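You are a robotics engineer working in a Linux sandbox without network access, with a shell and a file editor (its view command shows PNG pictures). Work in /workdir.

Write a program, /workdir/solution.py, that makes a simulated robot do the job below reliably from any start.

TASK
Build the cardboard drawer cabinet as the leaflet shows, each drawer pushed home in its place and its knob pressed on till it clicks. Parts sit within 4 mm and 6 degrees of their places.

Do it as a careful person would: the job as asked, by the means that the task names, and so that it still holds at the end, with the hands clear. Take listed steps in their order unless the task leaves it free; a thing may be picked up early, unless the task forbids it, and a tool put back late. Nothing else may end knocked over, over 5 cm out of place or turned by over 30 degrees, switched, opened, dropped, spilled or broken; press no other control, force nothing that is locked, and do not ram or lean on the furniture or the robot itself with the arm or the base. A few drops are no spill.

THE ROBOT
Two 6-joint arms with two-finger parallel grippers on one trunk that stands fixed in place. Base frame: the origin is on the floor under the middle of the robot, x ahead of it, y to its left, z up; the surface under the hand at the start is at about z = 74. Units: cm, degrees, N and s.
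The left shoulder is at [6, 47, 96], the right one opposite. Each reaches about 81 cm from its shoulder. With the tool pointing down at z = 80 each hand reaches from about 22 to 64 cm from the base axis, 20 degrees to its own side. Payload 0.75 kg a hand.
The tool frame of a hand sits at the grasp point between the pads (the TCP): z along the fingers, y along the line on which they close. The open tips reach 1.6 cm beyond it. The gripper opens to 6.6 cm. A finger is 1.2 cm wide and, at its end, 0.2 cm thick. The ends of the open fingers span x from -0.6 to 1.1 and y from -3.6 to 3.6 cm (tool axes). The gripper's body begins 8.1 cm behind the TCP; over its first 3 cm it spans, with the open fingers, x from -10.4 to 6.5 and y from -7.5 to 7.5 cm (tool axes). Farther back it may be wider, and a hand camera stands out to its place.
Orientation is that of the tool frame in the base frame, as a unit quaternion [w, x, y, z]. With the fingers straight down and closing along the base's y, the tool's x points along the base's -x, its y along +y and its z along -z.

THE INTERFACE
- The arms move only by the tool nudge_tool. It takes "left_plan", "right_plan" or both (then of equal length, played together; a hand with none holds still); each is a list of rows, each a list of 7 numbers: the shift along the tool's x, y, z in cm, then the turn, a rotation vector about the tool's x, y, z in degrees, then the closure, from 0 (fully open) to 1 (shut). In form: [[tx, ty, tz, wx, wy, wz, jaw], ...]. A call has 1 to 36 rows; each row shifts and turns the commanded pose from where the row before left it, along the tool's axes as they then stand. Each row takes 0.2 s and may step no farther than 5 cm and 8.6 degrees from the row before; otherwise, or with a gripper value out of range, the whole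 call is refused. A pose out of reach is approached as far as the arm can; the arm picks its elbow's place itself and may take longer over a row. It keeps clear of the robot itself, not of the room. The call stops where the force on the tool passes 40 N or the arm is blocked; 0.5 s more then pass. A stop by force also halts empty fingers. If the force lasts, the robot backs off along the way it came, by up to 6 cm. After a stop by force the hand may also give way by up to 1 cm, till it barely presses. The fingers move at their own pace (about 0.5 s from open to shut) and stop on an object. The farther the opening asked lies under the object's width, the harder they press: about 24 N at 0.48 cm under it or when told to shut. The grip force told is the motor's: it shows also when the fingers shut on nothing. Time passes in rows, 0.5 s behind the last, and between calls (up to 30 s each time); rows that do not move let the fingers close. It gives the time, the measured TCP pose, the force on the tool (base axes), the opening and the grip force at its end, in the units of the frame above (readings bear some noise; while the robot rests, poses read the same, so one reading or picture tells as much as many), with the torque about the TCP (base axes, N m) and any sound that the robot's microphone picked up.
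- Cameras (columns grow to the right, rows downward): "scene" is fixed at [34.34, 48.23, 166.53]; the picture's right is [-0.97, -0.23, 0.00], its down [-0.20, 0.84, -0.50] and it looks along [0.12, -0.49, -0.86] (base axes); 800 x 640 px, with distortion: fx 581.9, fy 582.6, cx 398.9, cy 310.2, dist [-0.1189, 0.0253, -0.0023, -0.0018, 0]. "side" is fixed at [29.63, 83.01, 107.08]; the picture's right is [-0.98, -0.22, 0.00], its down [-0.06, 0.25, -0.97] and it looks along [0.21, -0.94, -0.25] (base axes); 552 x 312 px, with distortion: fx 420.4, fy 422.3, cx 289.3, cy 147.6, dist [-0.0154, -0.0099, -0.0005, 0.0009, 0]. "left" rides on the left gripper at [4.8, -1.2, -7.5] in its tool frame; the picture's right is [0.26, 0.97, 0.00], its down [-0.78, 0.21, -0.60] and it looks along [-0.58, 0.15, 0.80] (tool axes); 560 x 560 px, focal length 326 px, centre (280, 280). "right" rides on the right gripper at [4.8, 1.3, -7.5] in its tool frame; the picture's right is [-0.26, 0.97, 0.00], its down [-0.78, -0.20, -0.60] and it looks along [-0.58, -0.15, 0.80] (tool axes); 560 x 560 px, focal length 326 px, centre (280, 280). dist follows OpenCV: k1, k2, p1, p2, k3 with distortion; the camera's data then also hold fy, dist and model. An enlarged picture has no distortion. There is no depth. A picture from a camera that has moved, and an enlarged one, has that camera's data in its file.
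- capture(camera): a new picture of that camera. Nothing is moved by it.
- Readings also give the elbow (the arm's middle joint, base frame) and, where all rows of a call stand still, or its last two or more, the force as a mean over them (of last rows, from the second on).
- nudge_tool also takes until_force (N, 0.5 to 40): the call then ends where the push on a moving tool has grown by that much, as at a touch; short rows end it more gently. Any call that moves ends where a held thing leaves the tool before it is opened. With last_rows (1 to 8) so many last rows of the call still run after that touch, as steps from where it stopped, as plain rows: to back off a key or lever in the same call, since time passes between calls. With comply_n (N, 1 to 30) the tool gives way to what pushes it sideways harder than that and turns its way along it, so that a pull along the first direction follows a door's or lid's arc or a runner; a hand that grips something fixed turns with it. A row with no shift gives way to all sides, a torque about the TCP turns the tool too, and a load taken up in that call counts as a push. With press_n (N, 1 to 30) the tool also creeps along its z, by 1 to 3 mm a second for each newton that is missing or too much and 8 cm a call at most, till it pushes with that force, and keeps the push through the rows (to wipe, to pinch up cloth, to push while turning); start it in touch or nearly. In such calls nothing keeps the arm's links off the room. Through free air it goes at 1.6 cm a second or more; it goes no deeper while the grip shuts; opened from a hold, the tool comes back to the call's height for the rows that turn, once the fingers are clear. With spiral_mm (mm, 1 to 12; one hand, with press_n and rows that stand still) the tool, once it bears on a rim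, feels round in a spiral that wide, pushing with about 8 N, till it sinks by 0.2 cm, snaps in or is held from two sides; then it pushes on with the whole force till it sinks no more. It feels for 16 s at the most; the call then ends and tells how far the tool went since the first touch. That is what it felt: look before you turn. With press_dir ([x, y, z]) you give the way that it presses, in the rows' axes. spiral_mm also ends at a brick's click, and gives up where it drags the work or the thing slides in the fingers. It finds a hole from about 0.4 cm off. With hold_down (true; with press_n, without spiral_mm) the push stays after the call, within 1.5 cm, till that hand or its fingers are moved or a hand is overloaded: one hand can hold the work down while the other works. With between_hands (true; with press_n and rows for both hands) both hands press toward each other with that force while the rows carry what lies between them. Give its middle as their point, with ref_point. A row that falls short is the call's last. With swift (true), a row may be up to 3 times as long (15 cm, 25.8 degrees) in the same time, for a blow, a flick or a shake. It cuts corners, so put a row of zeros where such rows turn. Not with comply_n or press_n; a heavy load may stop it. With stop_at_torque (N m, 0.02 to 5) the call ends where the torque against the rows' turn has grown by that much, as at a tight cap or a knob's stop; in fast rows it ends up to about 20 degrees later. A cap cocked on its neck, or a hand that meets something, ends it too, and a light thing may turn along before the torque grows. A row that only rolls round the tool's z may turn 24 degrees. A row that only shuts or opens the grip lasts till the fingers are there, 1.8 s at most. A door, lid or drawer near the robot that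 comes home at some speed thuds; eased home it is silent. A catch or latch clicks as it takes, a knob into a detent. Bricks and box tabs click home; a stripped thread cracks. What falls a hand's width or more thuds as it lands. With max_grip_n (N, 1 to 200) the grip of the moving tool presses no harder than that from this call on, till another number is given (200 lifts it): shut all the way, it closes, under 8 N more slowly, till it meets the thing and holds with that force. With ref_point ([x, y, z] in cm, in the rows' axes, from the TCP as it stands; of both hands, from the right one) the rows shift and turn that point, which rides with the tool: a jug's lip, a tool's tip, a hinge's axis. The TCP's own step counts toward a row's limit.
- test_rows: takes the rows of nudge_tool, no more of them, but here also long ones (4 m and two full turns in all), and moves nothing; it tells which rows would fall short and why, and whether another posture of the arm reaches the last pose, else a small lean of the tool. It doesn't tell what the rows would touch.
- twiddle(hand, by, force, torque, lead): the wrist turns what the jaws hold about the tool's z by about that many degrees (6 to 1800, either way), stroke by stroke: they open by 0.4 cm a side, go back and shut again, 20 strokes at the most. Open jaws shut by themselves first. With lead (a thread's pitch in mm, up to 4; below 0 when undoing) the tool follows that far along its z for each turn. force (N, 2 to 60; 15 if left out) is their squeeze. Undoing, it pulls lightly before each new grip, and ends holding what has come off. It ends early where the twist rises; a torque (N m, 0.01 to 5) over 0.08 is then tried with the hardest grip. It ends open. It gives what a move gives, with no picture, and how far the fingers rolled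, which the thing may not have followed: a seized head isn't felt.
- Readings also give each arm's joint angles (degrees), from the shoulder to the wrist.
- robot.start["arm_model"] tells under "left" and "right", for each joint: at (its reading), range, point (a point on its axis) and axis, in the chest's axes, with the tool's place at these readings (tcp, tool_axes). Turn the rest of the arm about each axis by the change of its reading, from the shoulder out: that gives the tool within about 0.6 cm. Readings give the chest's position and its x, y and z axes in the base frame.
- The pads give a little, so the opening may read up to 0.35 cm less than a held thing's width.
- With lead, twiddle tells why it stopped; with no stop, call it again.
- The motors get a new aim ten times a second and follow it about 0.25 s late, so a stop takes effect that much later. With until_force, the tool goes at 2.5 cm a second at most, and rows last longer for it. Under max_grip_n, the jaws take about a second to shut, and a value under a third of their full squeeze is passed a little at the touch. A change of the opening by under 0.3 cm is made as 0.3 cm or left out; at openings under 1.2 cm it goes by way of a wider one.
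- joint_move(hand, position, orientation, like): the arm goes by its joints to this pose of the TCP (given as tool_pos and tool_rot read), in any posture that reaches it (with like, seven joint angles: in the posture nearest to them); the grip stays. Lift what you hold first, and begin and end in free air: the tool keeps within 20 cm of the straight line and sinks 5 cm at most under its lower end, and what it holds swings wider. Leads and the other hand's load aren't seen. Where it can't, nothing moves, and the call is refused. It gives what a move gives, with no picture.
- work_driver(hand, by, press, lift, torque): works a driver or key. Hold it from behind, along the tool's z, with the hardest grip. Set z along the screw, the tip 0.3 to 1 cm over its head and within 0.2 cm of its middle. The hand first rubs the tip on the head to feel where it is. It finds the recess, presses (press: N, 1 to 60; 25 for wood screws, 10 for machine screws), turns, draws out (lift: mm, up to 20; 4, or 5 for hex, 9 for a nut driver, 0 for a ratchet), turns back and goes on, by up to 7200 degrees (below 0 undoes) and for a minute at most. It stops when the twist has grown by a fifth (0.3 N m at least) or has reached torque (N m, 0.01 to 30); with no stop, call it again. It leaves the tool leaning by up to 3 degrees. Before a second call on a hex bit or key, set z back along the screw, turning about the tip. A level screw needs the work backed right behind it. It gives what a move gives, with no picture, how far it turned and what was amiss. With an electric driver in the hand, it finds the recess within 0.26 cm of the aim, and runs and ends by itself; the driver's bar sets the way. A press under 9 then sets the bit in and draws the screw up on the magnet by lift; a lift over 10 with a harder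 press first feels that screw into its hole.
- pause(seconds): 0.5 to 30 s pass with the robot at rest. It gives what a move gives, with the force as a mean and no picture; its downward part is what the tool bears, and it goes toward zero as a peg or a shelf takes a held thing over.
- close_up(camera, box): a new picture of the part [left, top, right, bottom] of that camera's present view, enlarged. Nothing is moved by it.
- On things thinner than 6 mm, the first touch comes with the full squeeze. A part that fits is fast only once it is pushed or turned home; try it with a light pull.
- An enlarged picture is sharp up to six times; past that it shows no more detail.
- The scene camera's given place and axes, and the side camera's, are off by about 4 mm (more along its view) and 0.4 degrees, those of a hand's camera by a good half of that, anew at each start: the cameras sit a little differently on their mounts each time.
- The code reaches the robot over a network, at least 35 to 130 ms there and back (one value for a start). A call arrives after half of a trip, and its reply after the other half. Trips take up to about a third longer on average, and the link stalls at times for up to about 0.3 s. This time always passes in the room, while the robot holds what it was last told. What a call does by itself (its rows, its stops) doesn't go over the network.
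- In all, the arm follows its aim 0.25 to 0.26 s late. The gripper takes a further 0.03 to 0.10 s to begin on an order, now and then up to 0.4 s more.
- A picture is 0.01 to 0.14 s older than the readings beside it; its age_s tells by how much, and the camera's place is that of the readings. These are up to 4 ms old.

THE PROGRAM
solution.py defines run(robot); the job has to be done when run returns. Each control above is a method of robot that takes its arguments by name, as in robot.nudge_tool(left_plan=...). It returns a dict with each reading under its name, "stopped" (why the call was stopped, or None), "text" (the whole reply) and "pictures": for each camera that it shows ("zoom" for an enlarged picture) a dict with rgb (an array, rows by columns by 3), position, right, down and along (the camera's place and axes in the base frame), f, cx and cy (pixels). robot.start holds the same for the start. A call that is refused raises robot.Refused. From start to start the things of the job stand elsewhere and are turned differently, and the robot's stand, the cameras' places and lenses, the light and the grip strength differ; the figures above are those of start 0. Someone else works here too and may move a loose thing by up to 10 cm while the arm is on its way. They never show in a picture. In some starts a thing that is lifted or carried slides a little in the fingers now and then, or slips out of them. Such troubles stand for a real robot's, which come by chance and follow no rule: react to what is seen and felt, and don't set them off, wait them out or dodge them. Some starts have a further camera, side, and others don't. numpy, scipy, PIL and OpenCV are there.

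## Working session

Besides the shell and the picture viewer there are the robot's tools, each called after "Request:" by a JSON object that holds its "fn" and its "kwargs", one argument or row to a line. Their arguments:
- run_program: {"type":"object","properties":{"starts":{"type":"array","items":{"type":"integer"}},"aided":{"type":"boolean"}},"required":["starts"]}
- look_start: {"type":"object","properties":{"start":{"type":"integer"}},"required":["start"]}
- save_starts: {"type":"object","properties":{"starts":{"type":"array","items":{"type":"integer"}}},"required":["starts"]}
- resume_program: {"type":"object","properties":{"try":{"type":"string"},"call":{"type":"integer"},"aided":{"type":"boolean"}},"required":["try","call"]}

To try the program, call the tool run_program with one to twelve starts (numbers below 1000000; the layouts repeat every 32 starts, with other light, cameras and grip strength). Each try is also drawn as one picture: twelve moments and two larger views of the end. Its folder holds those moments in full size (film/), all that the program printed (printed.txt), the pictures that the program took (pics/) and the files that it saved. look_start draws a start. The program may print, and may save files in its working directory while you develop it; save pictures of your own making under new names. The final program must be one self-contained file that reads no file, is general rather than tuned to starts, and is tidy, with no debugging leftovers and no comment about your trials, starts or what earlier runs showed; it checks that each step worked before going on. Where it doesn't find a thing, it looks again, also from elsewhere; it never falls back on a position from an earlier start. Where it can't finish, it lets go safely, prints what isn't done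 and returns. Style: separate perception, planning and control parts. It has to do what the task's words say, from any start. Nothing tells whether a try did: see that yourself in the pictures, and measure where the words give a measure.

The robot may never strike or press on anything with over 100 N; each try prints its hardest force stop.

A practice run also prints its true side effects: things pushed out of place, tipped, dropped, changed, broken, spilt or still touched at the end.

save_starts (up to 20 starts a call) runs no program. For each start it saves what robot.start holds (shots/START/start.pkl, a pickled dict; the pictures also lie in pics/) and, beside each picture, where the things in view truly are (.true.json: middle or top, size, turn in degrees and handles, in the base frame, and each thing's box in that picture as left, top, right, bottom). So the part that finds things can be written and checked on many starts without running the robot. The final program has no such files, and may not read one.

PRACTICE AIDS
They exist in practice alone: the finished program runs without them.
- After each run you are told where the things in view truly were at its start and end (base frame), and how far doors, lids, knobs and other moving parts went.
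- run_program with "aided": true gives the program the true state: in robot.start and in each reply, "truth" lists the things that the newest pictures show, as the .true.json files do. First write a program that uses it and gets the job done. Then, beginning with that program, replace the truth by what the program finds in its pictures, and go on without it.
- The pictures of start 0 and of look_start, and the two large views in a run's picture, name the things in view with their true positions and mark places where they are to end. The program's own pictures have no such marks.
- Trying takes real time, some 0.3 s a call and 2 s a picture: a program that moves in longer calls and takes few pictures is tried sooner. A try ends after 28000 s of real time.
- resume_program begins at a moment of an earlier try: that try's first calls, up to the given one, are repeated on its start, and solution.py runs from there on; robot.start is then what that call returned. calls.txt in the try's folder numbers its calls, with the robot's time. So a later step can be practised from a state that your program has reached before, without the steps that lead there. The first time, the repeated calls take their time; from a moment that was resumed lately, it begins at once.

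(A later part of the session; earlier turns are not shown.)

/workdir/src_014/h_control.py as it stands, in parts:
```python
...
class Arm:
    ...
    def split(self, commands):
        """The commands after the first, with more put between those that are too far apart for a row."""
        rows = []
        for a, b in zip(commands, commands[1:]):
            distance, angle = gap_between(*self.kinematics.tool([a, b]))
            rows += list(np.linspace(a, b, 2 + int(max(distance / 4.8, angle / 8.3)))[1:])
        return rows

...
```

Request:
{"fn": "run_program", "kwargs": {
  "starts": [1000,1001,1002,1003,1004,1005,1006,1007,1008,1009,1010,1011]
}}

```text
start 1000: the program ran to its end; ended at 2132 s after 1695 calls; force stops 0; side effects: none; picture: runs/038_start1000/film.png
truly, at the start (base frame, cm): cabinet plinth middle [53.3, -3.1, 75.7], turned 39.0 degrees; cabinet wall middle [53.7, 36.0, 77.4], turned -89.0 degrees; cabinet wall middle [53.7, 32.1, 77.4], turned -89.0 degrees; cabinet wall middle [53.8, 28.2, 77.4], turned -89.0 degrees; cabinet wall middle [53.8, 24.3, 77.4], turned -89.0 degrees; cabinet wall middle [53.8, 20.4, 77.4], turned -89.0 degrees; cabinet wall middle [53.9, 16.5, 77.4], turned -89.0 degrees; cabinet wall middle [53.9, 12.6, 77.4], turned -89.0 degrees; cabinet back middle [63.8, 24.3, 80.5], turned -89.0 degrees; cabinet deck middle [61.0, -34.8, 75.8], turned -87.0 degrees; cabinet roof middle [40.1, 31.1, 76.3], turned -98.0 degrees; wide blue drawer middle [51.1, -41.2, 79.1], turned -87.0 degrees; wide green drawer middle [50.6, -29.2, 79.1], turned -87.0 degrees; narrow red drawer middle [42.9, -35.6, 79.1], turned -87.0 degrees; narrow yellow drawer middle [43.3, -44.8, 79.1], turned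 -87.0 degrees; narrow white drawer middle [36.5, -27.5, 79.1], turned 35.0 degrees
truly, at the end (base frame, cm): cabinet plinth middle [50.5, -2.2, 75.7], turned -90.0 degrees; cabinet wall middle [50.2, -11.9, 85.0], turned -90.0 degrees; cabinet wall middle [50.1, -5.5, 85.0], turned -90.0 degrees; cabinet wall middle [50.1, 1.0, 85.0], turned -90.0 degrees; cabinet wall middle [50.1, 7.4, 85.0], turned -90.0 degrees; cabinet wall middle [49.9, -11.8, 78.8], turned 90.0 degrees; cabinet wall middle [50.0, -2.2, 78.8], turned -90.0 degrees; cabinet wall middle [50.0, 7.4, 78.8], turned -90.0 degrees; cabinet back middle [55.0, -2.1, 81.9], turned -90.0 degrees; cabinet deck middle [49.9, -2.2, 82.1], turned -90.0 degrees; cabinet roof middle [50.6, -2.3, 88.8], turned -89.0 degrees; wide blue drawer middle [49.4, 2.6, 78.6], turned -90.0 degrees; wide green drawer middle [49.3, -7.0, 78.6], turned -91.0 degrees; narrow red drawer middle [49.4, 4.0, 84.8], turned -90.0 degrees; narrow yellow drawer middle [49.4, -2.4, 84.8], turned -90.0 degrees; narrow white drawer middle [49.4, -8.7, 84.8], turned -89.0 degrees
Could not fit the yellow drawer this time: the yellow drawer racks the cabinet
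Could not straighten the cabinet this time: there is nowhere to put the yellow drawer
Could not straighten the cabinet this time: there is nowhere to put the yellow drawer
Could not straighten the cabinet this time: there is nowhere to put the yellow drawer
Could not straighten the cabinet this time: there is nowhere to put the yellow drawer
Could not straighten the cabinet this time: there is nowhere to put the yellow drawer
Could not straighten the cabinet this time: there is nowhere to put the yellow drawer
Could not fit the blue knob this time: the knob does not lie as it seemed to
Could not fit the blue knob this time: the knob does not go in
Could not fit the white knob this time: the knob does not go in as it is held
The cabinet is built.

start 1001: the program ran to its end; ended at 2009 s after 1452 calls; force stops 0; side effects: none; picture: runs/038_start1001/film.png
truly, at the start (base frame, cm): cabinet plinth middle [52.3, -3.7, 75.7], turned 119.0 degrees; cabinet wall middle [54.1, 37.3, 77.4], turned -88.0 degrees; cabinet wall middle [54.2, 33.4, 77.4], turned -88.0 degrees; cabinet wall middle [54.3, 29.5, 77.4], turned -88.0 degrees; cabinet wall middle [54.4, 25.6, 77.4], turned -88.0 degrees; cabinet wall middle [54.6, 21.7, 77.4], turned -88.0 degrees; cabinet wall middle [54.7, 17.8, 77.4], turned -88.0 degrees; cabinet wall middle [54.8, 13.9, 77.4], turned -88.0 degrees; cabinet back middle [64.4, 25.9, 80.5], turned -88.0 degrees; cabinet deck middle [65.9, -40.3, 75.8], turned -115.0 degrees; cabinet roof middle [41.3, 25.2, 76.3], turned -88.0 degrees; wide blue drawer middle [50.8, -40.8, 79.1], turned -90.0 degrees; wide green drawer middle [50.8, -28.8, 79.1], turned -90.0 degrees; narrow red drawer middle [41.8, -40.8,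 79.1], turned -61.0 degrees; narrow yellow drawer middle [45.5, -50.7, 78.9], turned -169.0 degrees; narrow white drawer middle [42.8, -25.6, 79.1], turned -90.0 degrees
truly, at the end (base frame, cm): cabinet plinth middle [49.8, -2.1, 75.7], turned -90.0 degrees; cabinet wall middle [49.5, -11.8, 85.0], turned -90.0 degrees; cabinet wall middle [49.5, -5.4, 85.0], turned -90.0 degrees; cabinet wall middle [49.5, 1.0, 85.0], turned -90.0 degrees; cabinet wall middle [49.4, 7.4, 85.0], turned -90.0 degrees; cabinet wall middle [49.3, -11.8, 78.8], turned 90.0 degrees; cabinet wall middle [49.3, -2.2, 78.8], turned -90.0 degrees; cabinet wall middle [49.3, 7.4, 78.8], turned -90.0 degrees; cabinet back middle [54.4, -2.0, 81.9], turned -90.0 degrees; cabinet deck middle [49.2, -2.2, 82.1], turned -90.0 degrees; cabinet roof middle [49.9, -2.3, 88.8], turned -90.0 degrees; wide blue drawer middle [48.6, 2.7, 78.6], turned -89.0 degrees; wide green drawer middle [48.7, -7.0, 78.6], turned -90.0 degrees; narrow red drawer middle [48.8, 4.0, 84.8], turned -90.0 degrees; narrow yellow drawer middle [48.6, -2.3, 84.8], turned -90.0 degrees; narrow white drawer middle [48.7, -8.8, 84.8], turned -90.0 degrees
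The cabinet is built.

start 1002: the program ran to its end; ended at 2013 s after 1534 calls; force stops 0; side effects: none; picture: runs/038_start1002/film.png
truly, at the start (base frame, cm): cabinet plinth middle [53.7, -11.2, 75.7], turned -64.0 degrees; cabinet wall middle [49.0, 31.9, 77.4], turned -88.0 degrees; cabinet wall middle [49.1, 28.0, 77.4], turned -88.0 degrees; cabinet wall middle [49.2, 24.1, 77.4], turned -88.0 degrees; cabinet wall middle [49.4, 20.2, 77.4], turned -88.0 degrees; cabinet wall middle [49.5, 16.3, 77.4], turned -88.0 degrees; cabinet wall middle [49.6, 12.4, 77.4], turned -88.0 degrees; cabinet wall middle [49.8, 8.5, 77.4], turned -88.0 degrees; cabinet back middle [59.4, 20.6, 80.5], turned -88.0 degrees; cabinet deck middle [57.4, -41.4, 75.8], turned -92.0 degrees; cabinet roof middle [36.2, 19.8, 76.3], turned -88.0 degrees; wide blue drawer middle [43.8, -46.6, 79.1], turned -93.0 degrees; wide green drawer middle [44.5, -34.7, 79.1], turned -93.0 degrees; narrow red drawer middle [36.1, -40.2, 79.1], turned -93.0 degrees; narrow yellow drawer middle [36.6, -52.2, 79.1], turned -94.0 degrees; narrow white drawer middle [36.1, -23.7, 78.9], turned -155.0 degrees
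truly, at the end (base frame, cm): cabinet plinth middle [51.0, -7.3, 75.7], turned -92.0 degrees; cabinet wall middle [50.4, -17.0, 85.0], turned -92.0 degrees; cabinet wall middle [50.8, -4.2, 85.0], turned -92.0 degrees; cabinet wall middle [50.6, -10.6, 85.0], turned -92.0 degrees; cabinet wall middle [51.0, 2.2, 85.0], turned -92.0 degrees; cabinet wall middle [50.1, -16.9, 78.8], turned 88.0 degrees; cabinet wall middle [50.5, -7.3, 78.8], turned 88.0 degrees; cabinet wall middle [50.8, 2.3, 78.8], turned -92.0 degrees; cabinet back middle [55.6, -7.6, 81.9], turned -92.0 degrees; cabinet deck middle [50.4, -7.4, 82.1], turned -92.0 degrees; cabinet roof middle [51.1, -7.4, 88.8], turned -92.0 degrees; wide blue drawer middle [50.1, -2.4, 78.6], turned -92.0 degrees; wide green drawer middle [49.7, -12.0, 78.6], turned -92.0 degrees; narrow red drawer middle [50.2, -1.0, 84.8], turned -92.0 degrees; narrow yellow drawer middle [49.9, -7.3, 84.8], turned -92.0 degrees; narrow white drawer middle [49.6, -13.8, 84.8], turned -92.0 degrees
Could not fit the lower wall 1 this time: the left hand shut to 0.0 cm on the wall
Could not fit the lower wall 1 this time: the left hand shut to 0.0 cm on the wall
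Could not fit the lower wall 1 this time: the wall does not lie as it seemed to
Could not fit the upper wall 1 this time: the wall does not lie as it seemed to
The cabinet is built.

start 1003: the program ran to its end; ended at 1848 s after 1329 calls; force stops 0; side effects: none; picture: runs/038_start1003/film.png
truly, at the start (base frame, cm): cabinet plinth middle [53.4, -10.9, 75.7], turned -138.0 degrees; cabinet wall middle [48.8, 31.9, 77.4], turned -90.0 degrees; cabinet wall middle [48.8, 28.0, 77.4], turned -90.0 degrees; cabinet wall middle [48.8, 24.1, 77.4], turned -90.0 degrees; cabinet wall middle [48.8, 20.2, 77.4], turned -90.0 degrees; cabinet wall middle [48.8, 16.3, 77.4], turned -90.0 degrees; cabinet wall middle [48.8, 12.4, 77.4], turned -90.0 degrees; cabinet wall middle [48.8, 8.5, 77.4], turned -90.0 degrees; cabinet back middle [58.8, 20.2, 80.5], turned -90.0 degrees; cabinet deck middle [57.8, -49.5, 75.8], turned -103.0 degrees; cabinet roof middle [35.6, 18.8, 76.3], turned -89.0 degrees; wide blue drawer middle [45.9, -47.0, 79.1], turned -93.0 degrees; wide green drawer middle [46.6, -35.0, 79.1], turned -93.0 degrees; narrow red drawer middle [37.2, -41.9, 79.1], turned 178.0 degrees; narrow yellow drawer middle [36.7, -50.8, 79.1], turned 147.0 degrees; narrow white drawer middle [38.3, -27.6, 79.1], turned 39.0 degrees
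truly, at the end (base frame, cm): cabinet plinth middle [48.1, -5.1, 75.7], turned -90.0 degrees; cabinet wall middle [47.7, -14.6, 85.0], turned -89.0 degrees; cabinet wall middle [47.7, -8.2, 85.0], turned -89.0 degrees; cabinet wall middle [47.6, -1.8, 85.0], turned -89.0 degrees; cabinet wall middle [47.5, 4.6, 85.0], turned -89.0 degrees; cabinet wall middle [47.7, -14.7, 78.8], turned 90.0 degrees; cabinet wall middle [47.6, -5.1, 78.8], turned -90.0 degrees; cabinet wall middle [47.7, 4.5, 78.8], turned -89.0 degrees; cabinet back middle [52.6, -5.0, 81.9], turned -90.0 degrees; cabinet deck middle [47.4, -5.0, 82.1], turned -89.0 degrees; cabinet roof middle [48.2, -5.0, 88.8], turned -89.0 degrees; wide blue drawer middle [46.9, -0.3, 78.6], turned -90.0 degrees; wide green drawer middle [47.0, -9.8, 78.6], turned -90.0 degrees; narrow red drawer middle [46.9, 1.3, 84.8], turned -89.0 degrees; narrow yellow drawer middle [46.9, -5.1, 84.8], turned -89.0 degrees; narrow white drawer middle [47.0, -11.5, 84.8], turned -89.0 degrees
Could not fit the green knob this time: the knob has slipped out of the right hand
Could not fit the green knob this time: the knob does not lie as it seemed to
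The cabinet is built.

start 1004: the program ran to its end; ended at 1657 s after 1240 calls; force stops 0; side effects: none; picture: runs/038_start1004/film.png
truly, at the start (base frame, cm): cabinet plinth middle [51.9, -4.7, 75.7], turned -139.0 degrees; cabinet wall middle [51.8, 35.8, 77.4], turned -87.0 degrees; cabinet wall middle [52.0, 31.9, 77.4], turned -87.0 degrees; cabinet wall middle [52.2, 28.0, 77.4], turned -87.0 degrees; cabinet wall middle [52.4, 24.1, 77.4], turned -87.0 degrees; cabinet wall middle [52.6, 20.2, 77.4], turned -87.0 degrees; cabinet wall middle [52.8, 16.3, 77.4], turned -87.0 degrees; cabinet wall middle [53.0, 12.4, 77.4], turned -87.0 degrees; cabinet back middle [62.4, 24.6, 80.5], turned -87.0 degrees; cabinet deck middle [65.5, -42.2, 75.8], turned -78.0 degrees; cabinet roof middle [39.3, 23.5, 76.3], turned -87.0 degrees; wide blue drawer middle [50.8, -40.8, 79.1], turned -90.0 degrees; wide green drawer middle [50.8, -28.8, 79.1], turned -90.0 degrees; narrow red drawer middle [42.8, -34.8, 79.1], turned -90.0 degrees; narrow yellow drawer middle [44.0, -55.9, 76.5], turned -89.0 degrees; narrow white drawer middle [42.8, -25.6, 79.1], turned -90.0 degrees
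truly, at the end (base frame, cm): cabinet plinth middle [47.7, -3.4, 75.7], turned -100.0 degrees; cabinet wall middle [45.8, -12.7, 85.0], turned -99.0 degrees; cabinet wall middle [46.9, -6.4, 85.0], turned -99.0 degrees; cabinet wall middle [48.0, -0.1, 85.0], turned -99.0 degrees; cabinet wall middle [48.9, 6.2, 85.0], turned -99.0 degrees; cabinet wall middle [45.7, -12.8, 78.8], turned 80.0 degrees; cabinet wall middle [47.3, -3.3, 78.8], turned -100.0 degrees; cabinet wall middle [49.0, 6.1, 78.8], turned -100.0 degrees; cabinet back middle [52.2, -4.1, 81.9], turned -100.0 degrees; cabinet deck middle [47.1, -3.2, 82.1], turned -99.0 degrees; cabinet roof middle [47.8, -3.3, 88.8], turned -99.0 degrees; wide blue drawer middle [47.4, 1.6, 78.6], turned -99.0 degrees; wide green drawer middle [45.7, -7.9, 78.6], turned -99.0 degrees; narrow red drawer middle [47.7, 3.2, 84.8], turned -99.0 degrees; narrow yellow drawer middle [46.6, -3.1, 84.8], turned -99.0 degrees; narrow white drawer middle [45.7, -9.6, 84.8], turned -100.0 degrees
The cabinet is built.

start 1005: the program ran to its end; ended at 2250 s after 1584 calls; force stops 0; side effects: none; picture: runs/038_start1005/film.png
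truly, at the start (base frame, cm): cabinet plinth middle [54.1, -2.7, 75.7], turned -111.0 degrees; cabinet wall middle [48.8, 36.9, 77.4], turned -90.0 degrees; cabinet wall middle [48.8, 33.0, 77.4], turned -90.0 degrees; cabinet wall middle [48.8, 29.1, 77.4], turned -90.0 degrees; cabinet wall middle [48.8, 25.2, 77.4], turned -90.0 degrees; cabinet wall middle [48.8, 21.3, 77.4], turned -90.0 degrees; cabinet wall middle [48.8, 17.4, 77.4], turned -90.0 degrees; cabinet wall middle [48.8, 13.5, 77.4], turned -90.0 degrees; cabinet back middle [58.8, 25.2, 80.5], turned -90.0 degrees; cabinet deck middle [60.6, -30.9, 75.8], turned -87.0 degrees; cabinet roof middle [35.7, 25.2, 76.3], turned -90.0 degrees; wide blue drawer middle [46.6, -41.5, 79.1], turned -87.0 degrees; wide green drawer middle [45.6, -28.6, 79.1], turned 97.0 degrees; narrow red drawer middle [38.2, -36.0, 79.1], turned -87.0 degrees; narrow yellow drawer middle [38.8, -45.2, 79.1], turned -87.0 degrees; narrow white drawer middle [36.4, -23.5, 79.1], turned 51.0 degrees
truly, at the end (base frame, cm): cabinet plinth middle [50.0, -3.4, 75.7], turned -100.0 degrees; cabinet wall middle [48.1, -12.8, 85.0], turned -100.0 degrees; cabinet wall middle [49.2, -6.5, 85.0], turned -100.0 degrees; cabinet wall middle [50.3, -0.2, 85.0], turned -100.0 degrees; cabinet wall middle [51.4, 6.1, 85.0], turned -100.0 degrees; cabinet wall middle [48.0, -12.8, 78.8], turned -100.0 degrees; cabinet wall middle [49.5, -3.3, 78.8], turned -100.0 degrees; cabinet wall middle [51.2, 6.2, 78.8], turned -100.0 degrees; cabinet back middle [54.5, -4.1, 81.9], turned -100.0 degrees; cabinet deck middle [49.5, -3.3, 82.1], turned -100.0 degrees; cabinet roof middle [50.1, -3.4, 88.8], turned -100.0 degrees; wide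 blue drawer middle [49.7, 1.6, 78.6], turned -99.0 degrees; wide green drawer middle [48.0, -8.0, 78.6], turned -100.0 degrees; narrow red drawer middle [50.1, 3.0, 84.8], turned -100.0 degrees; narrow yellow drawer middle [49.0, -3.2, 84.8], turned -100.0 degrees; narrow white drawer middle [47.9, -9.5, 84.8], turned -101.0 degrees
Could not fit the back this time: the back does not sit in its place
Could not fit the lower wall 1 this time: the wall does not lie as it seemed to
Could not fit the white drawer this time: the white drawer does not go in as it is held
Could not fit the white drawer this time: the white drawer does not go in as it is held
Could not fit the white drawer this time: the white drawer has slipped out of the right hand
Could not fit the white drawer this time: the white drawer does not go in as it is held
Could not fit the white drawer this time: the left hand shut to 0.0 cm on the white drawer
Could not fit the white drawer this time: the left hand shut to 0.0 cm on the white drawer
Could not fit the white drawer this time: the white drawer does not go in as it is held
Could not fit the green knob this time: the knob does not lie as it seemed to
The cabinet is built.

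start 1006: the program ran to its end; ended at 2031 s after 1464 calls; force stops 0; side effects: none; picture: runs/038_start1006/film.png
truly, at the start (base frame, cm): cabinet plinth middle [50.6, -3.5, 75.7], turned -69.0 degrees; cabinet wall middle [48.3, 36.9, 77.4], turned -87.0 degrees; cabinet wall middle [48.5, 33.0, 77.4], turned -87.0 degrees; cabinet wall middle [48.7, 29.1, 77.4], turned -87.0 degrees; cabinet wall middle [48.8, 25.2, 77.4], turned -87.0 degrees; cabinet wall middle [49.0, 21.3, 77.4], turned -87.0 degrees; cabinet wall middle [49.2, 17.4, 77.4], turned -87.0 degrees; cabinet wall middle [49.4, 13.5, 77.4], turned -87.0 degrees; cabinet back middle [58.8, 25.7, 80.5], turned -87.0 degrees; cabinet deck middle [60.7, -35.9, 75.8], turned 175.0 degrees; cabinet roof middle [36.6, 26.5, 76.3], turned 92.0 degrees; wide blue drawer middle [44.5, -42.1, 79.1], turned -97.0 degrees; wide green drawer middle [46.0, -30.2, 79.1], turned -97.0 degrees; narrow red drawer middle [36.2, -17.5, 78.5], turned -28.0 degrees; narrow yellow drawer middle [35.7, -46.8, 79.1], turned -161.0 degrees; narrow white drawer middle [37.2, -36.3, 79.1], turned -61.0 degrees
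truly, at the end (base frame, cm): cabinet plinth middle [48.4, -2.7, 75.7], turned -99.0 degrees; cabinet wall middle [46.4, -12.1, 85.0], turned -99.0 degrees; cabinet wall middle [47.4, -5.8, 85.0], turned -99.0 degrees; cabinet wall middle [48.4, 0.5, 85.0], turned -99.0 degrees; cabinet wall middle [49.4, 6.8, 85.0], turned -99.0 degrees; cabinet wall middle [46.3, -12.1, 78.8], turned 81.0 degrees; cabinet wall middle [47.9, -2.6, 78.8], turned -99.0 degrees; cabinet wall middle [49.4, 6.8, 78.8], turned -99.0 degrees; cabinet back middle [52.9, -3.5, 81.9], turned -99.0 degrees; cabinet deck middle [47.7, -2.6, 82.1], turned -99.0 degrees; cabinet roof middle [48.4, -2.8, 88.8], turned -99.0 degrees; wide blue drawer middle [48.0, 2.3, 78.6], turned -100.0 degrees; wide green drawer middle [46.5, -7.1, 78.6], turned -99.0 degrees; narrow red drawer middle [48.1, 3.7, 84.8], turned -99.0 degrees; narrow yellow drawer middle [47.2, -2.5, 84.8], turned -99.0 degrees; narrow white drawer middle [46.3, -8.8, 84.8], turned -99.0 degrees
Could not fit the back this time: the back does not go in as it is held
Could not fit the green drawer this time: the green drawer does not go in as it is held
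The cabinet is built.

start 1007: the program ran to its end; ended at 2104 s after 1514 calls; force stops 0; side effects: none; picture: runs/038_start1007/film.png
truly, at the start (base frame, cm): cabinet plinth middle [55.2, -2.0, 75.7], turned 95.0 degrees; cabinet wall middle [49.0, 37.5, 77.4], turned -88.0 degrees; cabinet wall middle [49.2, 33.6, 77.4], turned -88.0 degrees; cabinet wall middle [49.4, 29.7, 77.4], turned -88.0 degrees; cabinet wall middle [49.5, 25.8, 77.4], turned -88.0 degrees; cabinet wall middle [49.7, 21.9, 77.4], turned -88.0 degrees; cabinet wall middle [49.9, 18.0, 77.4], turned -88.0 degrees; cabinet wall middle [50.1, 14.1, 77.4], turned -88.0 degrees; cabinet back middle [59.5, 26.3, 80.5], turned -88.0 degrees; cabinet deck middle [62.1, -38.0, 75.5], turned 179.0 degrees; cabinet roof middle [36.8, 27.9, 76.3], turned -90.0 degrees; wide blue drawer middle [45.8, -40.8, 79.1], turned -90.0 degrees; wide green drawer middle [45.8, -28.8, 79.1], turned -90.0 degrees; narrow red drawer middle [37.8, -34.8, 79.1], turned -90.0 degrees; narrow yellow drawer middle [37.8, -44.0, 79.1], turned -90.0 degrees; narrow white drawer middle [32.9, -12.9, 76.5], turned 93.0 degrees
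truly, at the end (base frame, cm): cabinet plinth middle [50.3, -1.7, 75.7], turned -90.0 degrees; cabinet wall middle [49.8, -11.2, 85.0], turned -90.0 degrees; cabinet wall middle [49.8, -4.8, 85.0], turned -90.0 degrees; cabinet wall middle [49.8, 1.6, 85.0], turned -90.0 degrees; cabinet wall middle [49.8, 8.0, 85.0], turned -90.0 degrees; cabinet wall middle [49.8, -11.3, 78.8], turned -90.0 degrees; cabinet wall middle [49.8, -1.7, 78.8], turned -90.0 degrees; cabinet wall middle [49.8, 7.9, 78.8], turned -90.0 degrees; cabinet back middle [54.8, -1.6, 81.9], turned -90.0 degrees; cabinet deck middle [49.6, -1.6, 82.1], turned -90.0 degrees; cabinet roof middle [50.3, -1.7, 88.8], turned -90.0 degrees; wide blue drawer middle [49.2, 3.1, 78.6], turned -90.0 degrees; wide green drawer middle [49.1, -6.4, 78.6], turned -90.0 degrees; narrow red drawer middle [49.1, 4.7, 84.8], turned -90.0 degrees; narrow yellow drawer middle [49.2, -1.7, 84.8], turned -90.0 degrees; narrow white drawer middle [49.1, -8.1, 84.8], turned -90.0 degrees
Could not fit the white drawer this time: the left hand has no room
The cabinet is built.

start 1008: the program ran to its end; ended at 2281 s after 1607 calls; force stops 0; side effects: none; picture: runs/038_start1008/film.png
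truly, at the start (base frame, cm): cabinet plinth middle [51.9, -4.4, 75.7], turned 161.0 degrees; cabinet wall middle [48.8, 36.9, 77.4], turned -90.0 degrees; cabinet wall middle [48.8, 33.0, 77.4], turned -90.0 degrees; cabinet wall middle [48.8, 29.1, 77.4], turned -90.0 degrees; cabinet wall middle [48.8, 25.2, 77.4], turned -90.0 degrees; cabinet wall middle [48.8, 21.3, 77.4], turned -90.0 degrees; cabinet wall middle [48.8, 17.4, 77.4], turned -90.0 degrees; cabinet wall middle [48.8, 13.5, 77.4], turned -90.0 degrees; cabinet back middle [58.8, 25.2, 80.5], turned -90.0 degrees; cabinet deck middle [56.0, -30.1, 75.8], turned 83.0 degrees; cabinet roof middle [35.7, 25.2, 76.3], turned -90.0 degrees; wide blue drawer middle [45.8, -40.8, 79.1], turned -90.0 degrees; wide green drawer middle [45.8, -28.8, 79.1], turned -90.0 degrees; narrow red drawer middle [36.4, -33.4, 79.1], turned -104.0 degrees; narrow yellow drawer middle [37.8, -44.0, 79.1], turned -90.0 degrees; narrow white drawer middle [39.8, -12.8, 76.5], turned -90.0 degrees
truly, at the end (base frame, cm): cabinet plinth middle [50.5, -2.3, 75.7], turned -91.0 degrees; cabinet wall middle [49.8, -11.9, 85.0], turned -91.0 degrees; cabinet wall middle [50.0, -5.5, 85.0], turned -91.0 degrees; cabinet wall middle [50.1, 0.9, 85.0], turned -91.0 degrees; cabinet wall middle [50.2, 7.3, 85.0], turned -91.0 degrees; cabinet wall middle [49.8, -11.9, 78.8], turned -91.0 degrees; cabinet wall middle [50.0, -2.3, 78.8], turned -91.0 degrees; cabinet wall middle [50.1, 7.3, 78.8], turned -91.0 degrees; cabinet back middle [55.0, -2.3, 81.9], turned -91.0 degrees; cabinet deck middle [49.8, -2.4, 82.1], turned -91.0 degrees; cabinet roof middle [50.5, -2.3, 88.8], turned -91.0 degrees; wide blue drawer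 middle [49.4, 2.6, 78.6], turned -90.0 degrees; wide green drawer middle [49.2, -7.1, 78.6], turned -91.0 degrees; narrow red drawer middle [49.4, 4.0, 84.8], turned -91.0 degrees; narrow yellow drawer middle [49.4, -2.4, 84.8], turned -91.0 degrees; narrow white drawer middle [49.3, -8.8, 84.8], turned -91.0 degrees
Could not fit the white drawer this time: the white drawer has moved in the fingers
Could not fit the green knob this time: the knob does not lie as it seemed to
The cabinet is built.

start 1009: the program ran to its end; ended at 2157 s after 1563 calls; force stops 0; side effects: none; picture: runs/038_start1009/film.png
truly, at the start (base frame, cm): cabinet plinth middle [51.8, -7.9, 75.7], turned 115.0 degrees; cabinet wall middle [48.8, 31.9, 77.4], turned -90.0 degrees; cabinet wall middle [48.8, 28.0, 77.4], turned -90.0 degrees; cabinet wall middle [48.8, 24.1, 77.4], turned -90.0 degrees; cabinet wall middle [48.8, 20.2, 77.4], turned -90.0 degrees; cabinet wall middle [48.8, 16.3, 77.4], turned -90.0 degrees; cabinet wall middle [48.8, 12.4, 77.4], turned -90.0 degrees; cabinet wall middle [48.8, 8.5, 77.4], turned -90.0 degrees; cabinet back middle [58.8, 20.2, 80.5], turned -90.0 degrees; cabinet deck middle [58.4, -44.5, 75.8], turned 104.0 degrees; cabinet roof middle [35.6, 20.2, 76.3], turned -90.0 degrees; wide blue drawer middle [45.8, -45.8, 79.1], turned -90.0 degrees; wide green drawer middle [45.8, -33.8, 79.1], turned -90.0 degrees; narrow red drawer middle [37.8, -39.8, 79.1], turned -90.0 degrees; narrow yellow drawer middle [38.0, -53.7, 79.1], turned -113.0 degrees; narrow white drawer middle [37.8, -30.6, 79.1], turned -90.0 degrees
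truly, at the end (base frame, cm): cabinet plinth middle [51.1, -8.4, 75.7], turned -93.0 degrees; cabinet wall middle [50.3, -18.0, 85.0], turned -93.0 degrees; cabinet wall middle [50.7, -11.6, 85.0], turned -93.0 degrees; cabinet wall middle [50.9, -5.2, 85.0], turned -93.0 degrees; cabinet wall middle [51.3, 1.2, 85.0], turned -93.0 degrees; cabinet wall middle [50.1, -17.9, 78.8], turned 87.0 degrees; cabinet wall middle [50.6, -8.3, 78.8], turned 87.0 degrees; cabinet wall middle [51.2, 1.3, 78.8], turned -93.0 degrees; cabinet back middle [55.6, -8.6, 81.9], turned -93.0 degrees; cabinet deck middle [50.5, -8.4, 82.1], turned -93.0 degrees; cabinet roof middle [51.1, -8.5, 88.8], turned -93.0 degrees; wide blue drawer middle [50.2, -3.6, 78.6], turned -92.0 degrees; wide green drawer middle [49.7, -13.1, 78.6], turned -93.0 degrees; narrow red drawer middle [50.3, -2.0, 84.8], turned -93.0 degrees; narrow yellow drawer middle [50.0, -8.4, 84.8], turned -93.0 degrees; narrow white drawer middle [49.7, -14.8, 84.8], turned -93.0 degrees
Could not fit the lower wall 1 this time: the lower wall 1 does not sit in its place
Could not fit the lower wall 1 this time: the left hand shut to 0.0 cm on the wall
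Could not fit the red drawer this time: the red drawer racks the cabinet
Could not fit the white drawer this time: the white drawer racks the cabinet
The cabinet is built.

start 1010: the program ran to its end; ended at 1934 s after 1398 calls; force stops 0; side effects: none; picture: runs/038_start1010/film.png
truly, at the start (base frame, cm): cabinet plinth middle [52.7, -4.2, 75.7], turned -152.0 degrees; cabinet wall middle [53.8, 36.9, 77.4], turned -90.0 degrees; cabinet wall middle [53.8, 33.0, 77.4], turned -90.0 degrees; cabinet wall middle [53.8, 29.1, 77.4], turned -90.0 degrees; cabinet wall middle [53.8, 25.2, 77.4], turned -90.0 degrees; cabinet wall middle [53.8, 21.3, 77.4], turned -90.0 degrees; cabinet wall middle [53.8, 17.4, 77.4], turned -90.0 degrees; cabinet wall middle [53.8, 13.5, 77.4], turned -90.0 degrees; cabinet back middle [63.8, 25.2, 80.5], turned -90.0 degrees; cabinet deck middle [64.6, -35.3, 75.8], turned 77.0 degrees; cabinet roof middle [40.7, 25.2, 76.3], turned -90.0 degrees; wide blue drawer middle [50.8, -40.8, 79.1], turned -90.0 degrees; wide green drawer middle [50.8, -28.8, 79.1], turned -90.0 degrees; narrow red drawer middle [42.8, -34.8, 79.1], turned -90.0 degrees; narrow yellow drawer middle [49.0, -50.9, 78.9], turned -148.0 degrees; narrow white drawer middle [42.8, -25.6, 79.1], turned -90.0 degrees
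truly, at the end (base frame, cm): cabinet plinth middle [47.9, -2.1, 75.7], turned -100.0 degrees; cabinet wall middle [45.7, -11.4, 85.0], turned -100.0 degrees; cabinet wall middle [46.8, -5.1, 85.0], turned -100.0 degrees; cabinet wall middle [47.9, 1.2, 85.0], turned -100.0 degrees; cabinet wall middle [49.0, 7.5, 85.0], turned -100.0 degrees; cabinet wall middle [45.8, -11.5, 78.8], turned -100.0 degrees; cabinet wall middle [47.4, -2.0, 78.8], turned -100.0 degrees; cabinet wall middle [49.1, 7.5, 78.8], turned -100.0 degrees; cabinet back middle [52.3, -2.9, 81.9], turned -100.0 degrees; cabinet deck middle [47.1, -1.9, 82.1], turned -100.0 degrees; cabinet roof middle [47.8, -2.0, 88.8], turned -100.0 degrees; wide blue drawer middle [47.5, 2.9, 78.6], turned -100.0 degrees; wide green drawer middle [46.0, -6.5, 78.6], turned -100.0 degrees; narrow red drawer middle [47.7, 4.5, 84.8], turned -99.0 degrees; narrow yellow drawer middle [46.6, -1.8, 84.8], turned -99.0 degrees; narrow white drawer middle [45.6, -8.2, 84.8], turned -100.0 degrees
Could not fit the blue drawer this time: the blue drawer does not lie as it seemed to
The cabinet is built.

start 1011: the program ran to its end; ended at 2291 s after 1641 calls; force stops 0; side effects: none; picture: runs/038_start1011/film.png
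truly, at the start (base frame, cm): cabinet plinth middle [51.9, -13.7, 75.7], turned -147.0 degrees; cabinet wall middle [47.1, 31.1, 77.4], turned -92.0 degrees; cabinet wall middle [47.0, 27.3, 77.4], turned -92.0 degrees; cabinet wall middle [46.8, 23.4, 77.4], turned -92.0 degrees; cabinet wall middle [46.6, 19.5, 77.4], turned -92.0 degrees; cabinet wall middle [46.5, 15.6, 77.4], turned -92.0 degrees; cabinet wall middle [46.3, 11.7, 77.4], turned -92.0 degrees; cabinet wall middle [46.1, 7.8, 77.4], turned -92.0 degrees; cabinet back middle [56.6, 19.0, 80.5], turned -92.0 degrees; cabinet deck middle [59.6, -45.2, 75.8], turned -63.0 degrees; cabinet roof middle [33.4, 18.6, 76.3], turned -89.0 degrees; wide blue drawer middle [46.3, -47.1, 79.1], turned -90.0 degrees; wide green drawer middle [46.4, -35.1, 79.1], turned -90.0 degrees; narrow red drawer middle [38.3, -41.1, 79.1], turned -90.0 degrees; narrow yellow drawer middle [38.3, -54.8, 79.1], turned -160.0 degrees; narrow white drawer middle [38.4, -31.9, 79.1], turned -90.0 degrees
truly, at the end (base frame, cm): cabinet plinth middle [49.9, -6.3, 75.7], turned -90.0 degrees; cabinet wall middle [49.3, -16.0, 85.0], turned -90.0 degrees; cabinet wall middle [49.3, -9.6, 85.0], turned -90.0 degrees; cabinet wall middle [49.3, -3.2, 85.0], turned -90.0 degrees; cabinet wall middle [49.2, 3.3, 85.0], turned -90.0 degrees; cabinet wall middle [49.4, -15.9, 78.8], turned 90.0 degrees; cabinet wall middle [49.4, -6.3, 78.8], turned -90.0 degrees; cabinet wall middle [49.3, 3.3, 78.8], turned -90.0 degrees; cabinet back middle [54.4, -6.4, 81.9], turned -90.0 degrees; cabinet deck middle [49.1, -6.4, 82.1], turned -90.0 degrees; cabinet roof middle [49.9, -6.3, 88.8], turned -90.0 degrees; wide blue drawer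 middle [48.7, -1.7, 78.6], turned -90.0 degrees; wide green drawer middle [48.7, -11.3, 78.6], turned -90.0 degrees; narrow red drawer middle [48.7, 0.0, 84.8], turned -90.0 degrees; narrow yellow drawer middle [48.7, -6.4, 84.8], turned -90.0 degrees; narrow white drawer middle [48.7, -12.8, 84.8], turned -90.0 degrees
Could not fit the blue drawer this time: the blue drawer does not go in as it is held
Could not fit the red knob this time: the knob is not to be seen in the right hand
The cabinet is built.
```

```bash
cd /workdir; cat > /tmp/judge.py <<'E'
import numpy as np
# plinth; 4 upper walls; 3 lower walls; back; deck; roof; blue green red yellow white  (x,y,z,turn)
D={
1000:"50.5 -2.2 75.7 -90|50.2 -11.9 85 -90|50.1 -5.5 85 -90|50.1 1 85 -90|50.1 7.4 85 -90|49.9 -11.8 78.8 90|50 -2.2 78.8 -90|50 7.4 78.8 -90|55 -2.1 81.9 -90|49.9 -2.2 82.1 -90|50.6 -2.3 88.8 -89|49.4 2.6 78.6 -90|49.3 -7 78.6 -91|49.4 4 84.8 -90|49.4 -2.4 84.8 -90|49.4 -8.7 84.8 -89",
1001:"49.8 -2.1 75.7 -90|49.5 -11.8 85 -90|49.5 -5.4 85 -90|49.5 1 85 -90|49.4 7.4 85 -90|49.3 -11.8 78.8 90|49.3 -2.2 78.8 -90|49.3 7.4 78.8 -90|54.4 -2 81.9 -90|49.2 -2.2 82.1 -90|49.9 -2.3 88.8 -90|48.6 2.7 78.6 -89|48.7 -7 78.6 -90|48.8 4 84.8 -90|48.6 -2.3 84.8 -90|48.7 -8.8 84.8 -90",
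1002:"51 -7.3 75.7 -92|50.4 -17 85 -92|50.6 -10.6 85 -92|50.8 -4.2 85 -92|51 2.2 85 -92|50.1 -16.9 78.8 88|50.5 -7.3 78.8 88|50.8 2.3 78.8 -92|55.6 -7.6 81.9 -92|50.4 -7.4 82.1 -92|51.1 -7.4 88.8 -92|50.1 -2.4 78.6 -92|49.7 -12 78.6 -92|50.2 -1 84.8 -92|49.9 -7.3 84.8 -92|49.6 -13.8 84.8 -92",
1003:"48.1 -5.1 75.7 -90|47.7 -14.6 85 -89|47.7 -8.2 85 -89|47.6 -1.8 85 -89|47.5 4.6 85 -89|47.7 -14.7 78.8 90|47.6 -5.1 78.8 -90|47.7 4.5 78.8 -89|52.6 -5 81.9 -90|47.4 -5 82.1 -89|48.2 -5 88.8 -89|46.9 -0.3 78.6 -90|47 -9.8 78.6 -90|46.9 1.3 84.8 -89|46.9 -5.1 84.8 -89|47 -11.5 84.8 -89",
1004:"47.7 -3.4 75.7 -100|45.8 -12.7 85 -99|46.9 -6.4 85 -99|48 -0.1 85 -99|48.9 6.2 85 -99|45.7 -12.8 78.8 80|47.3 -3.3 78.8 -100|49 6.1 78.8 -100|52.2 -4.1 81.9 -100|47.1 -3.2 82.1 -99|47.8 -3.3 88.8 -99|47.4 1.6 78.6 -99|45.7 -7.9 78.6 -99|47.7 3.2 84.8 -99|46.6 -3.1 84.8 -99|45.7 -9.6 84.8 -100",
1005:"50 -3.4 75.7 -100|48.1 -12.8 85 -100|49.2 -6.5 85 -100|50.3 -0.2 85 -100|51.4 6.1 85 -100|48 -12.8 78.8 -100|49.5 -3.3 78.8 -100|51.2 6.2 78.8 -100|54.5 -4.1 81.9 -100|49.5 -3.3 82.1 -100|50.1 -3.4 88.8 -100|49.7 1.6 78.6 -99|48 -8 78.6 -100|50.1 3 84.8 -100|49 -3.2 84.8 -100|47.9 -9.5 84.8 -101",
1006:"48.4 -2.7 75.7 -99|46.4 -12.1 85 -99|47.4 -5.8 85 -99|48.4 0.5 85 -99|49.4 6.8 85 -99|46.3 -12.1 78.8 81|47.9 -2.6 78.8 -99|49.4 6.8 78.8 -99|52.9 -3.5 81.9 -99|47.7 -2.6 82.1 -99|48.4 -2.8 88.8 -99|48 2.3 78.6 -100|46.5 -7.1 78.6 -99|48.1 3.7 84.8 -99|47.2 -2.5 84.8 -99|46.3 -8.8 84.8 -99",
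1007:"50.3 -1.7 75.7 -90|49.8 -11.2 85 -90|49.8 -4.8 85 -90|49.8 1.6 85 -90|49.8 8 85 -90|49.8 -11.3 78.8 -90|49.8 -1.7 78.8 -90|49.8 7.9 78.8 -90|54.8 -1.6 81.9 -90|49.6 -1.6 82.1 -90|50.3 -1.7 88.8 -90|49.2 3.1 78.6 -90|49.1 -6.4 78.6 -90|49.1 4.7 84.8 -90|49.2 -1.7 84.8 -90|49.1 -8.1 84.8 -90",
1008:"50.5 -2.3 75.7 -91|49.8 -11.9 85 -91|50 -5.5 85 -91|50.1 0.9 85 -91|50.2 7.3 85 -91|49.8 -11.9 78.8 -91|50 -2.3 78.8 -91|50.1 7.3 78.8 -91|55 -2.3 81.9 -91|49.8 -2.4 82.1 -91|50.5 -2.3 88.8 -91|49.4 2.6 78.6 -90|49.2 -7.1 78.6 -91|49.4 4 84.8 -91|49.4 -2.4 84.8 -91|49.3 -8.8 84.8 -91",
1009:"51.1 -8.4 75.7 -93|50.3 -18 85 -93|50.7 -11.6 85 -93|50.9 -5.2 85 -93|51.3 1.2 85 -93|50.1 -17.9 78.8 87|50.6 -8.3 78.8 87|51.2 1.3 78.8 -93|55.6 -8.6 81.9 -93|50.5 -8.4 82.1 -93|51.1 -8.5 88.8 -93|50.2 -3.6 78.6 -92|49.7 -13.1 78.6 -93|50.3 -2 84.8 -93|50 -8.4 84.8 -93|49.7 -14.8 84.8 -93",
1010:"47.9 -2.1 75.7 -100|45.7 -11.4 85 -100|46.8 -5.1 85 -100|47.9 1.2 85 -100|49 7.5 85 -100|45.8 -11.5 78.8 -100|47.4 -2 78.8 -100|49.1 7.5 78.8 -100|52.3 -2.9 81.9 -100|47.1 -1.9 82.1 -100|47.8 -2 88.8 -100|47.5 2.9 78.6 -100|46 -6.5 78.6 -100|47.7 4.5 84.8 -99|46.6 -1.8 84.8 -99|45.6 -8.2 84.8 -100",
1011:"49.9 -6.3 75.7 -90|49.3 -16 85 -90|49.3 -9.6 85 -90|49.3 -3.2 85 -90|49.2 3.3 85 -90|49.4 -15.9 78.8 90|49.4 -6.3 78.8 -90|49.3 3.3 78.8 -90|54.4 -6.4 81.9 -90|49.1 -6.4 82.1 -90|49.9 -6.3 88.8 -90|48.7 -1.7 78.6 -90|48.7 -11.3 78.6 -90|48.7 0 84.8 -90|48.7 -6.4 84.8 -90|48.7 -12.8 84.8 -90"}
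N=[(x,-.42,85) for x in (9.6,3.2,-3.2,-9.6)]+[(x,-.42,78.8) for x in (9.6,0,-9.6)]+[(0,4.48,81.9),(0,-.74,82.1),(0,0,88.8),(-4.8,-1.1,78.6),(4.8,-1.1,78.6),(-6.4,-1.1,84.8),(0,-1.1,84.8),(6.4,-1.1,84.8)]
names='u1 u2 u3 u4 l1 l2 l3 back deck roof blue green red yellow white'.split()
for s,t in D.items():
    A=np.array([r.split() for r in t.split('|')],float); p=A[0]; a=np.radians(p[3]); R=np.array([[np.cos(a),np.sin(a)],[-np.sin(a),np.cos(a)]])
    P=np.c_[(A[1:,:2]-p[:2])@R.T,A[1:,2]]; d=np.linalg.norm(P-N,axis=1); i=d.argmax()
    print(s,'worst %.2f cm'%d[i],names[i],(P-N)[i].round(2),'turn',np.abs((A[1:,3]-p[3]+90)%180-90).max())
E
python /tmp/judge.py; ls runs/038_start1000 runs/038_start1000/film; grep -c -i "snap" runs/038_start10*/calls.txt; tail -3 runs/038_start1000/calls.txt; ls runs/038_start1000/pics | wc -l
```

```text
1000 worst 0.20 cm red [ 0.2 -0.   0. ] turn 1.0
1001 worst 0.32 cm red [0.3 0.1 0. ] turn 1.0
1002 worst 0.20 cm u1 [0.12 0.16 0.  ] turn 0.0
1003 worst 0.21 cm u4 [-0.1  -0.18  0.  ] turn 1.0
1004 worst 0.21 cm white [0.05 0.21 0.  ] turn 1.0
1005 worst 0.23 cm deck [-0.01  0.23  0.  ] turn 1.0
1006 worst 0.23 cm red [ 0.13 -0.2   0.  ] turn 1.0
1007 worst 0.14 cm green [-0.1 -0.1  0. ] turn 0.0
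1008 worst 0.16 cm red [ 0.12 -0.11  0.  ] turn 1.0
1009 worst 0.19 cm u2 [0.02 0.19 0.  ] turn 1.0
1010 worst 0.25 cm red [-0.07 -0.24  0.  ] turn 1.0
1011 worst 0.28 cm u4 [ 0.   -0.28  0.  ] turn 0.0
runs/038_start1000:
calls.txt
film
film.png
pics
printed.txt
solution.py

runs/038_start1000/film:
00_0s.png
01_64s.png
02_153s.png
03_226s.png
04_359s.png
05_500s.png
06_768s.png
07_1059s.png
08_1308s.png
09_1528s.png
10_1882s.png
11_2132s.png
runs/038_start1000/calls.txt:0
runs/038_start1001/calls.txt:0
runs/038_start1002/calls.txt:0
runs/038_start1003/calls.txt:0
runs/038_start1004/calls.txt:0
runs/038_start1005/calls.txt:0
runs/038_start1006/calls.txt:0
runs/038_start1007/calls.txt:0
runs/038_start1008/calls.txt:0
runs/038_start1009/calls.txt:0
runs/038_start1010/calls.txt:0
runs/038_start1011/calls.txt:0
1693 2127.2 s close_up
1694 2127.3 s close_up
1695 2132.4 s nudge_tool
1470
```

```bash
cd /workdir; python - <<'E'
from PIL import Image, ImageDraw
import glob,re
for s in range(1000,1012):
    f=sorted(glob.glob(f'runs/038_start{s}/pics/*.png'),key=lambda p:int(re.search(r'/(\d+)_[a-z]+\.png',p)[1]))
    print(s,len(f),[p.split('/')[-1] for p in f[-7:]])
E
```

```text
1000 735 ['1744_zoom.png', '1748_left.png', '1749_zoom.png', '1750_zoom.png', '1753_right.png', '1754_zoom.png', '1755_zoom.png']
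1001 660 ['1498_zoom.png', '1504_left.png', '1505_zoom.png', '1506_zoom.png', '1509_right.png', '1510_zoom.png', '1511_zoom.png']
1002 689 ['1584_zoom.png', '1588_left.png', '1589_zoom.png', '1590_zoom.png', '1593_right.png', '1594_zoom.png', '1595_zoom.png']
1003 608 ['1377_zoom.png', '1381_left.png', '1382_zoom.png', '1383_zoom.png', '1386_right.png', '1387_zoom.png', '1388_zoom.png']
1004 575 ['1285_zoom.png', '1289_left.png', '1290_zoom.png', '1291_zoom.png', '1294_right.png', '1295_zoom.png', '1296_zoom.png']
1005 745 ['1634_zoom.png', '1638_left.png', '1639_zoom.png', '1640_zoom.png', '1643_right.png', '1644_zoom.png', '1645_zoom.png']
1006 683 ['1513_zoom.png', '1517_left.png', '1518_zoom.png', '1519_zoom.png', '1522_right.png', '1523_zoom.png', '1524_zoom.png']
1007 702 ['1562_zoom.png', '1567_left.png', '1568_zoom.png', '1569_zoom.png', '1572_right.png', '1573_zoom.png', '1574_zoom.png']
1008 756 ['1658_zoom.png', '1662_left.png', '1663_zoom.png', '1664_zoom.png', '1667_right.png', '1668_zoom.png', '1669_zoom.png']
1009 750 ['1613_zoom.png', '1617_left.png', '1618_zoom.png', '1619_zoom.png', '1622_right.png', '1623_zoom.png', '1624_zoom.png']
1010 652 ['1444_zoom.png', '1448_left.png', '1449_zoom.png', '1450_zoom.png', '1453_right.png', '1454_zoom.png', '1455_zoom.png']
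1011 760 ['1692_zoom.png', '1696_left.png', '1697_zoom.png', '1698_zoom.png', '1701_right.png', '1702_zoom.png', '1703_zoom.png']
```

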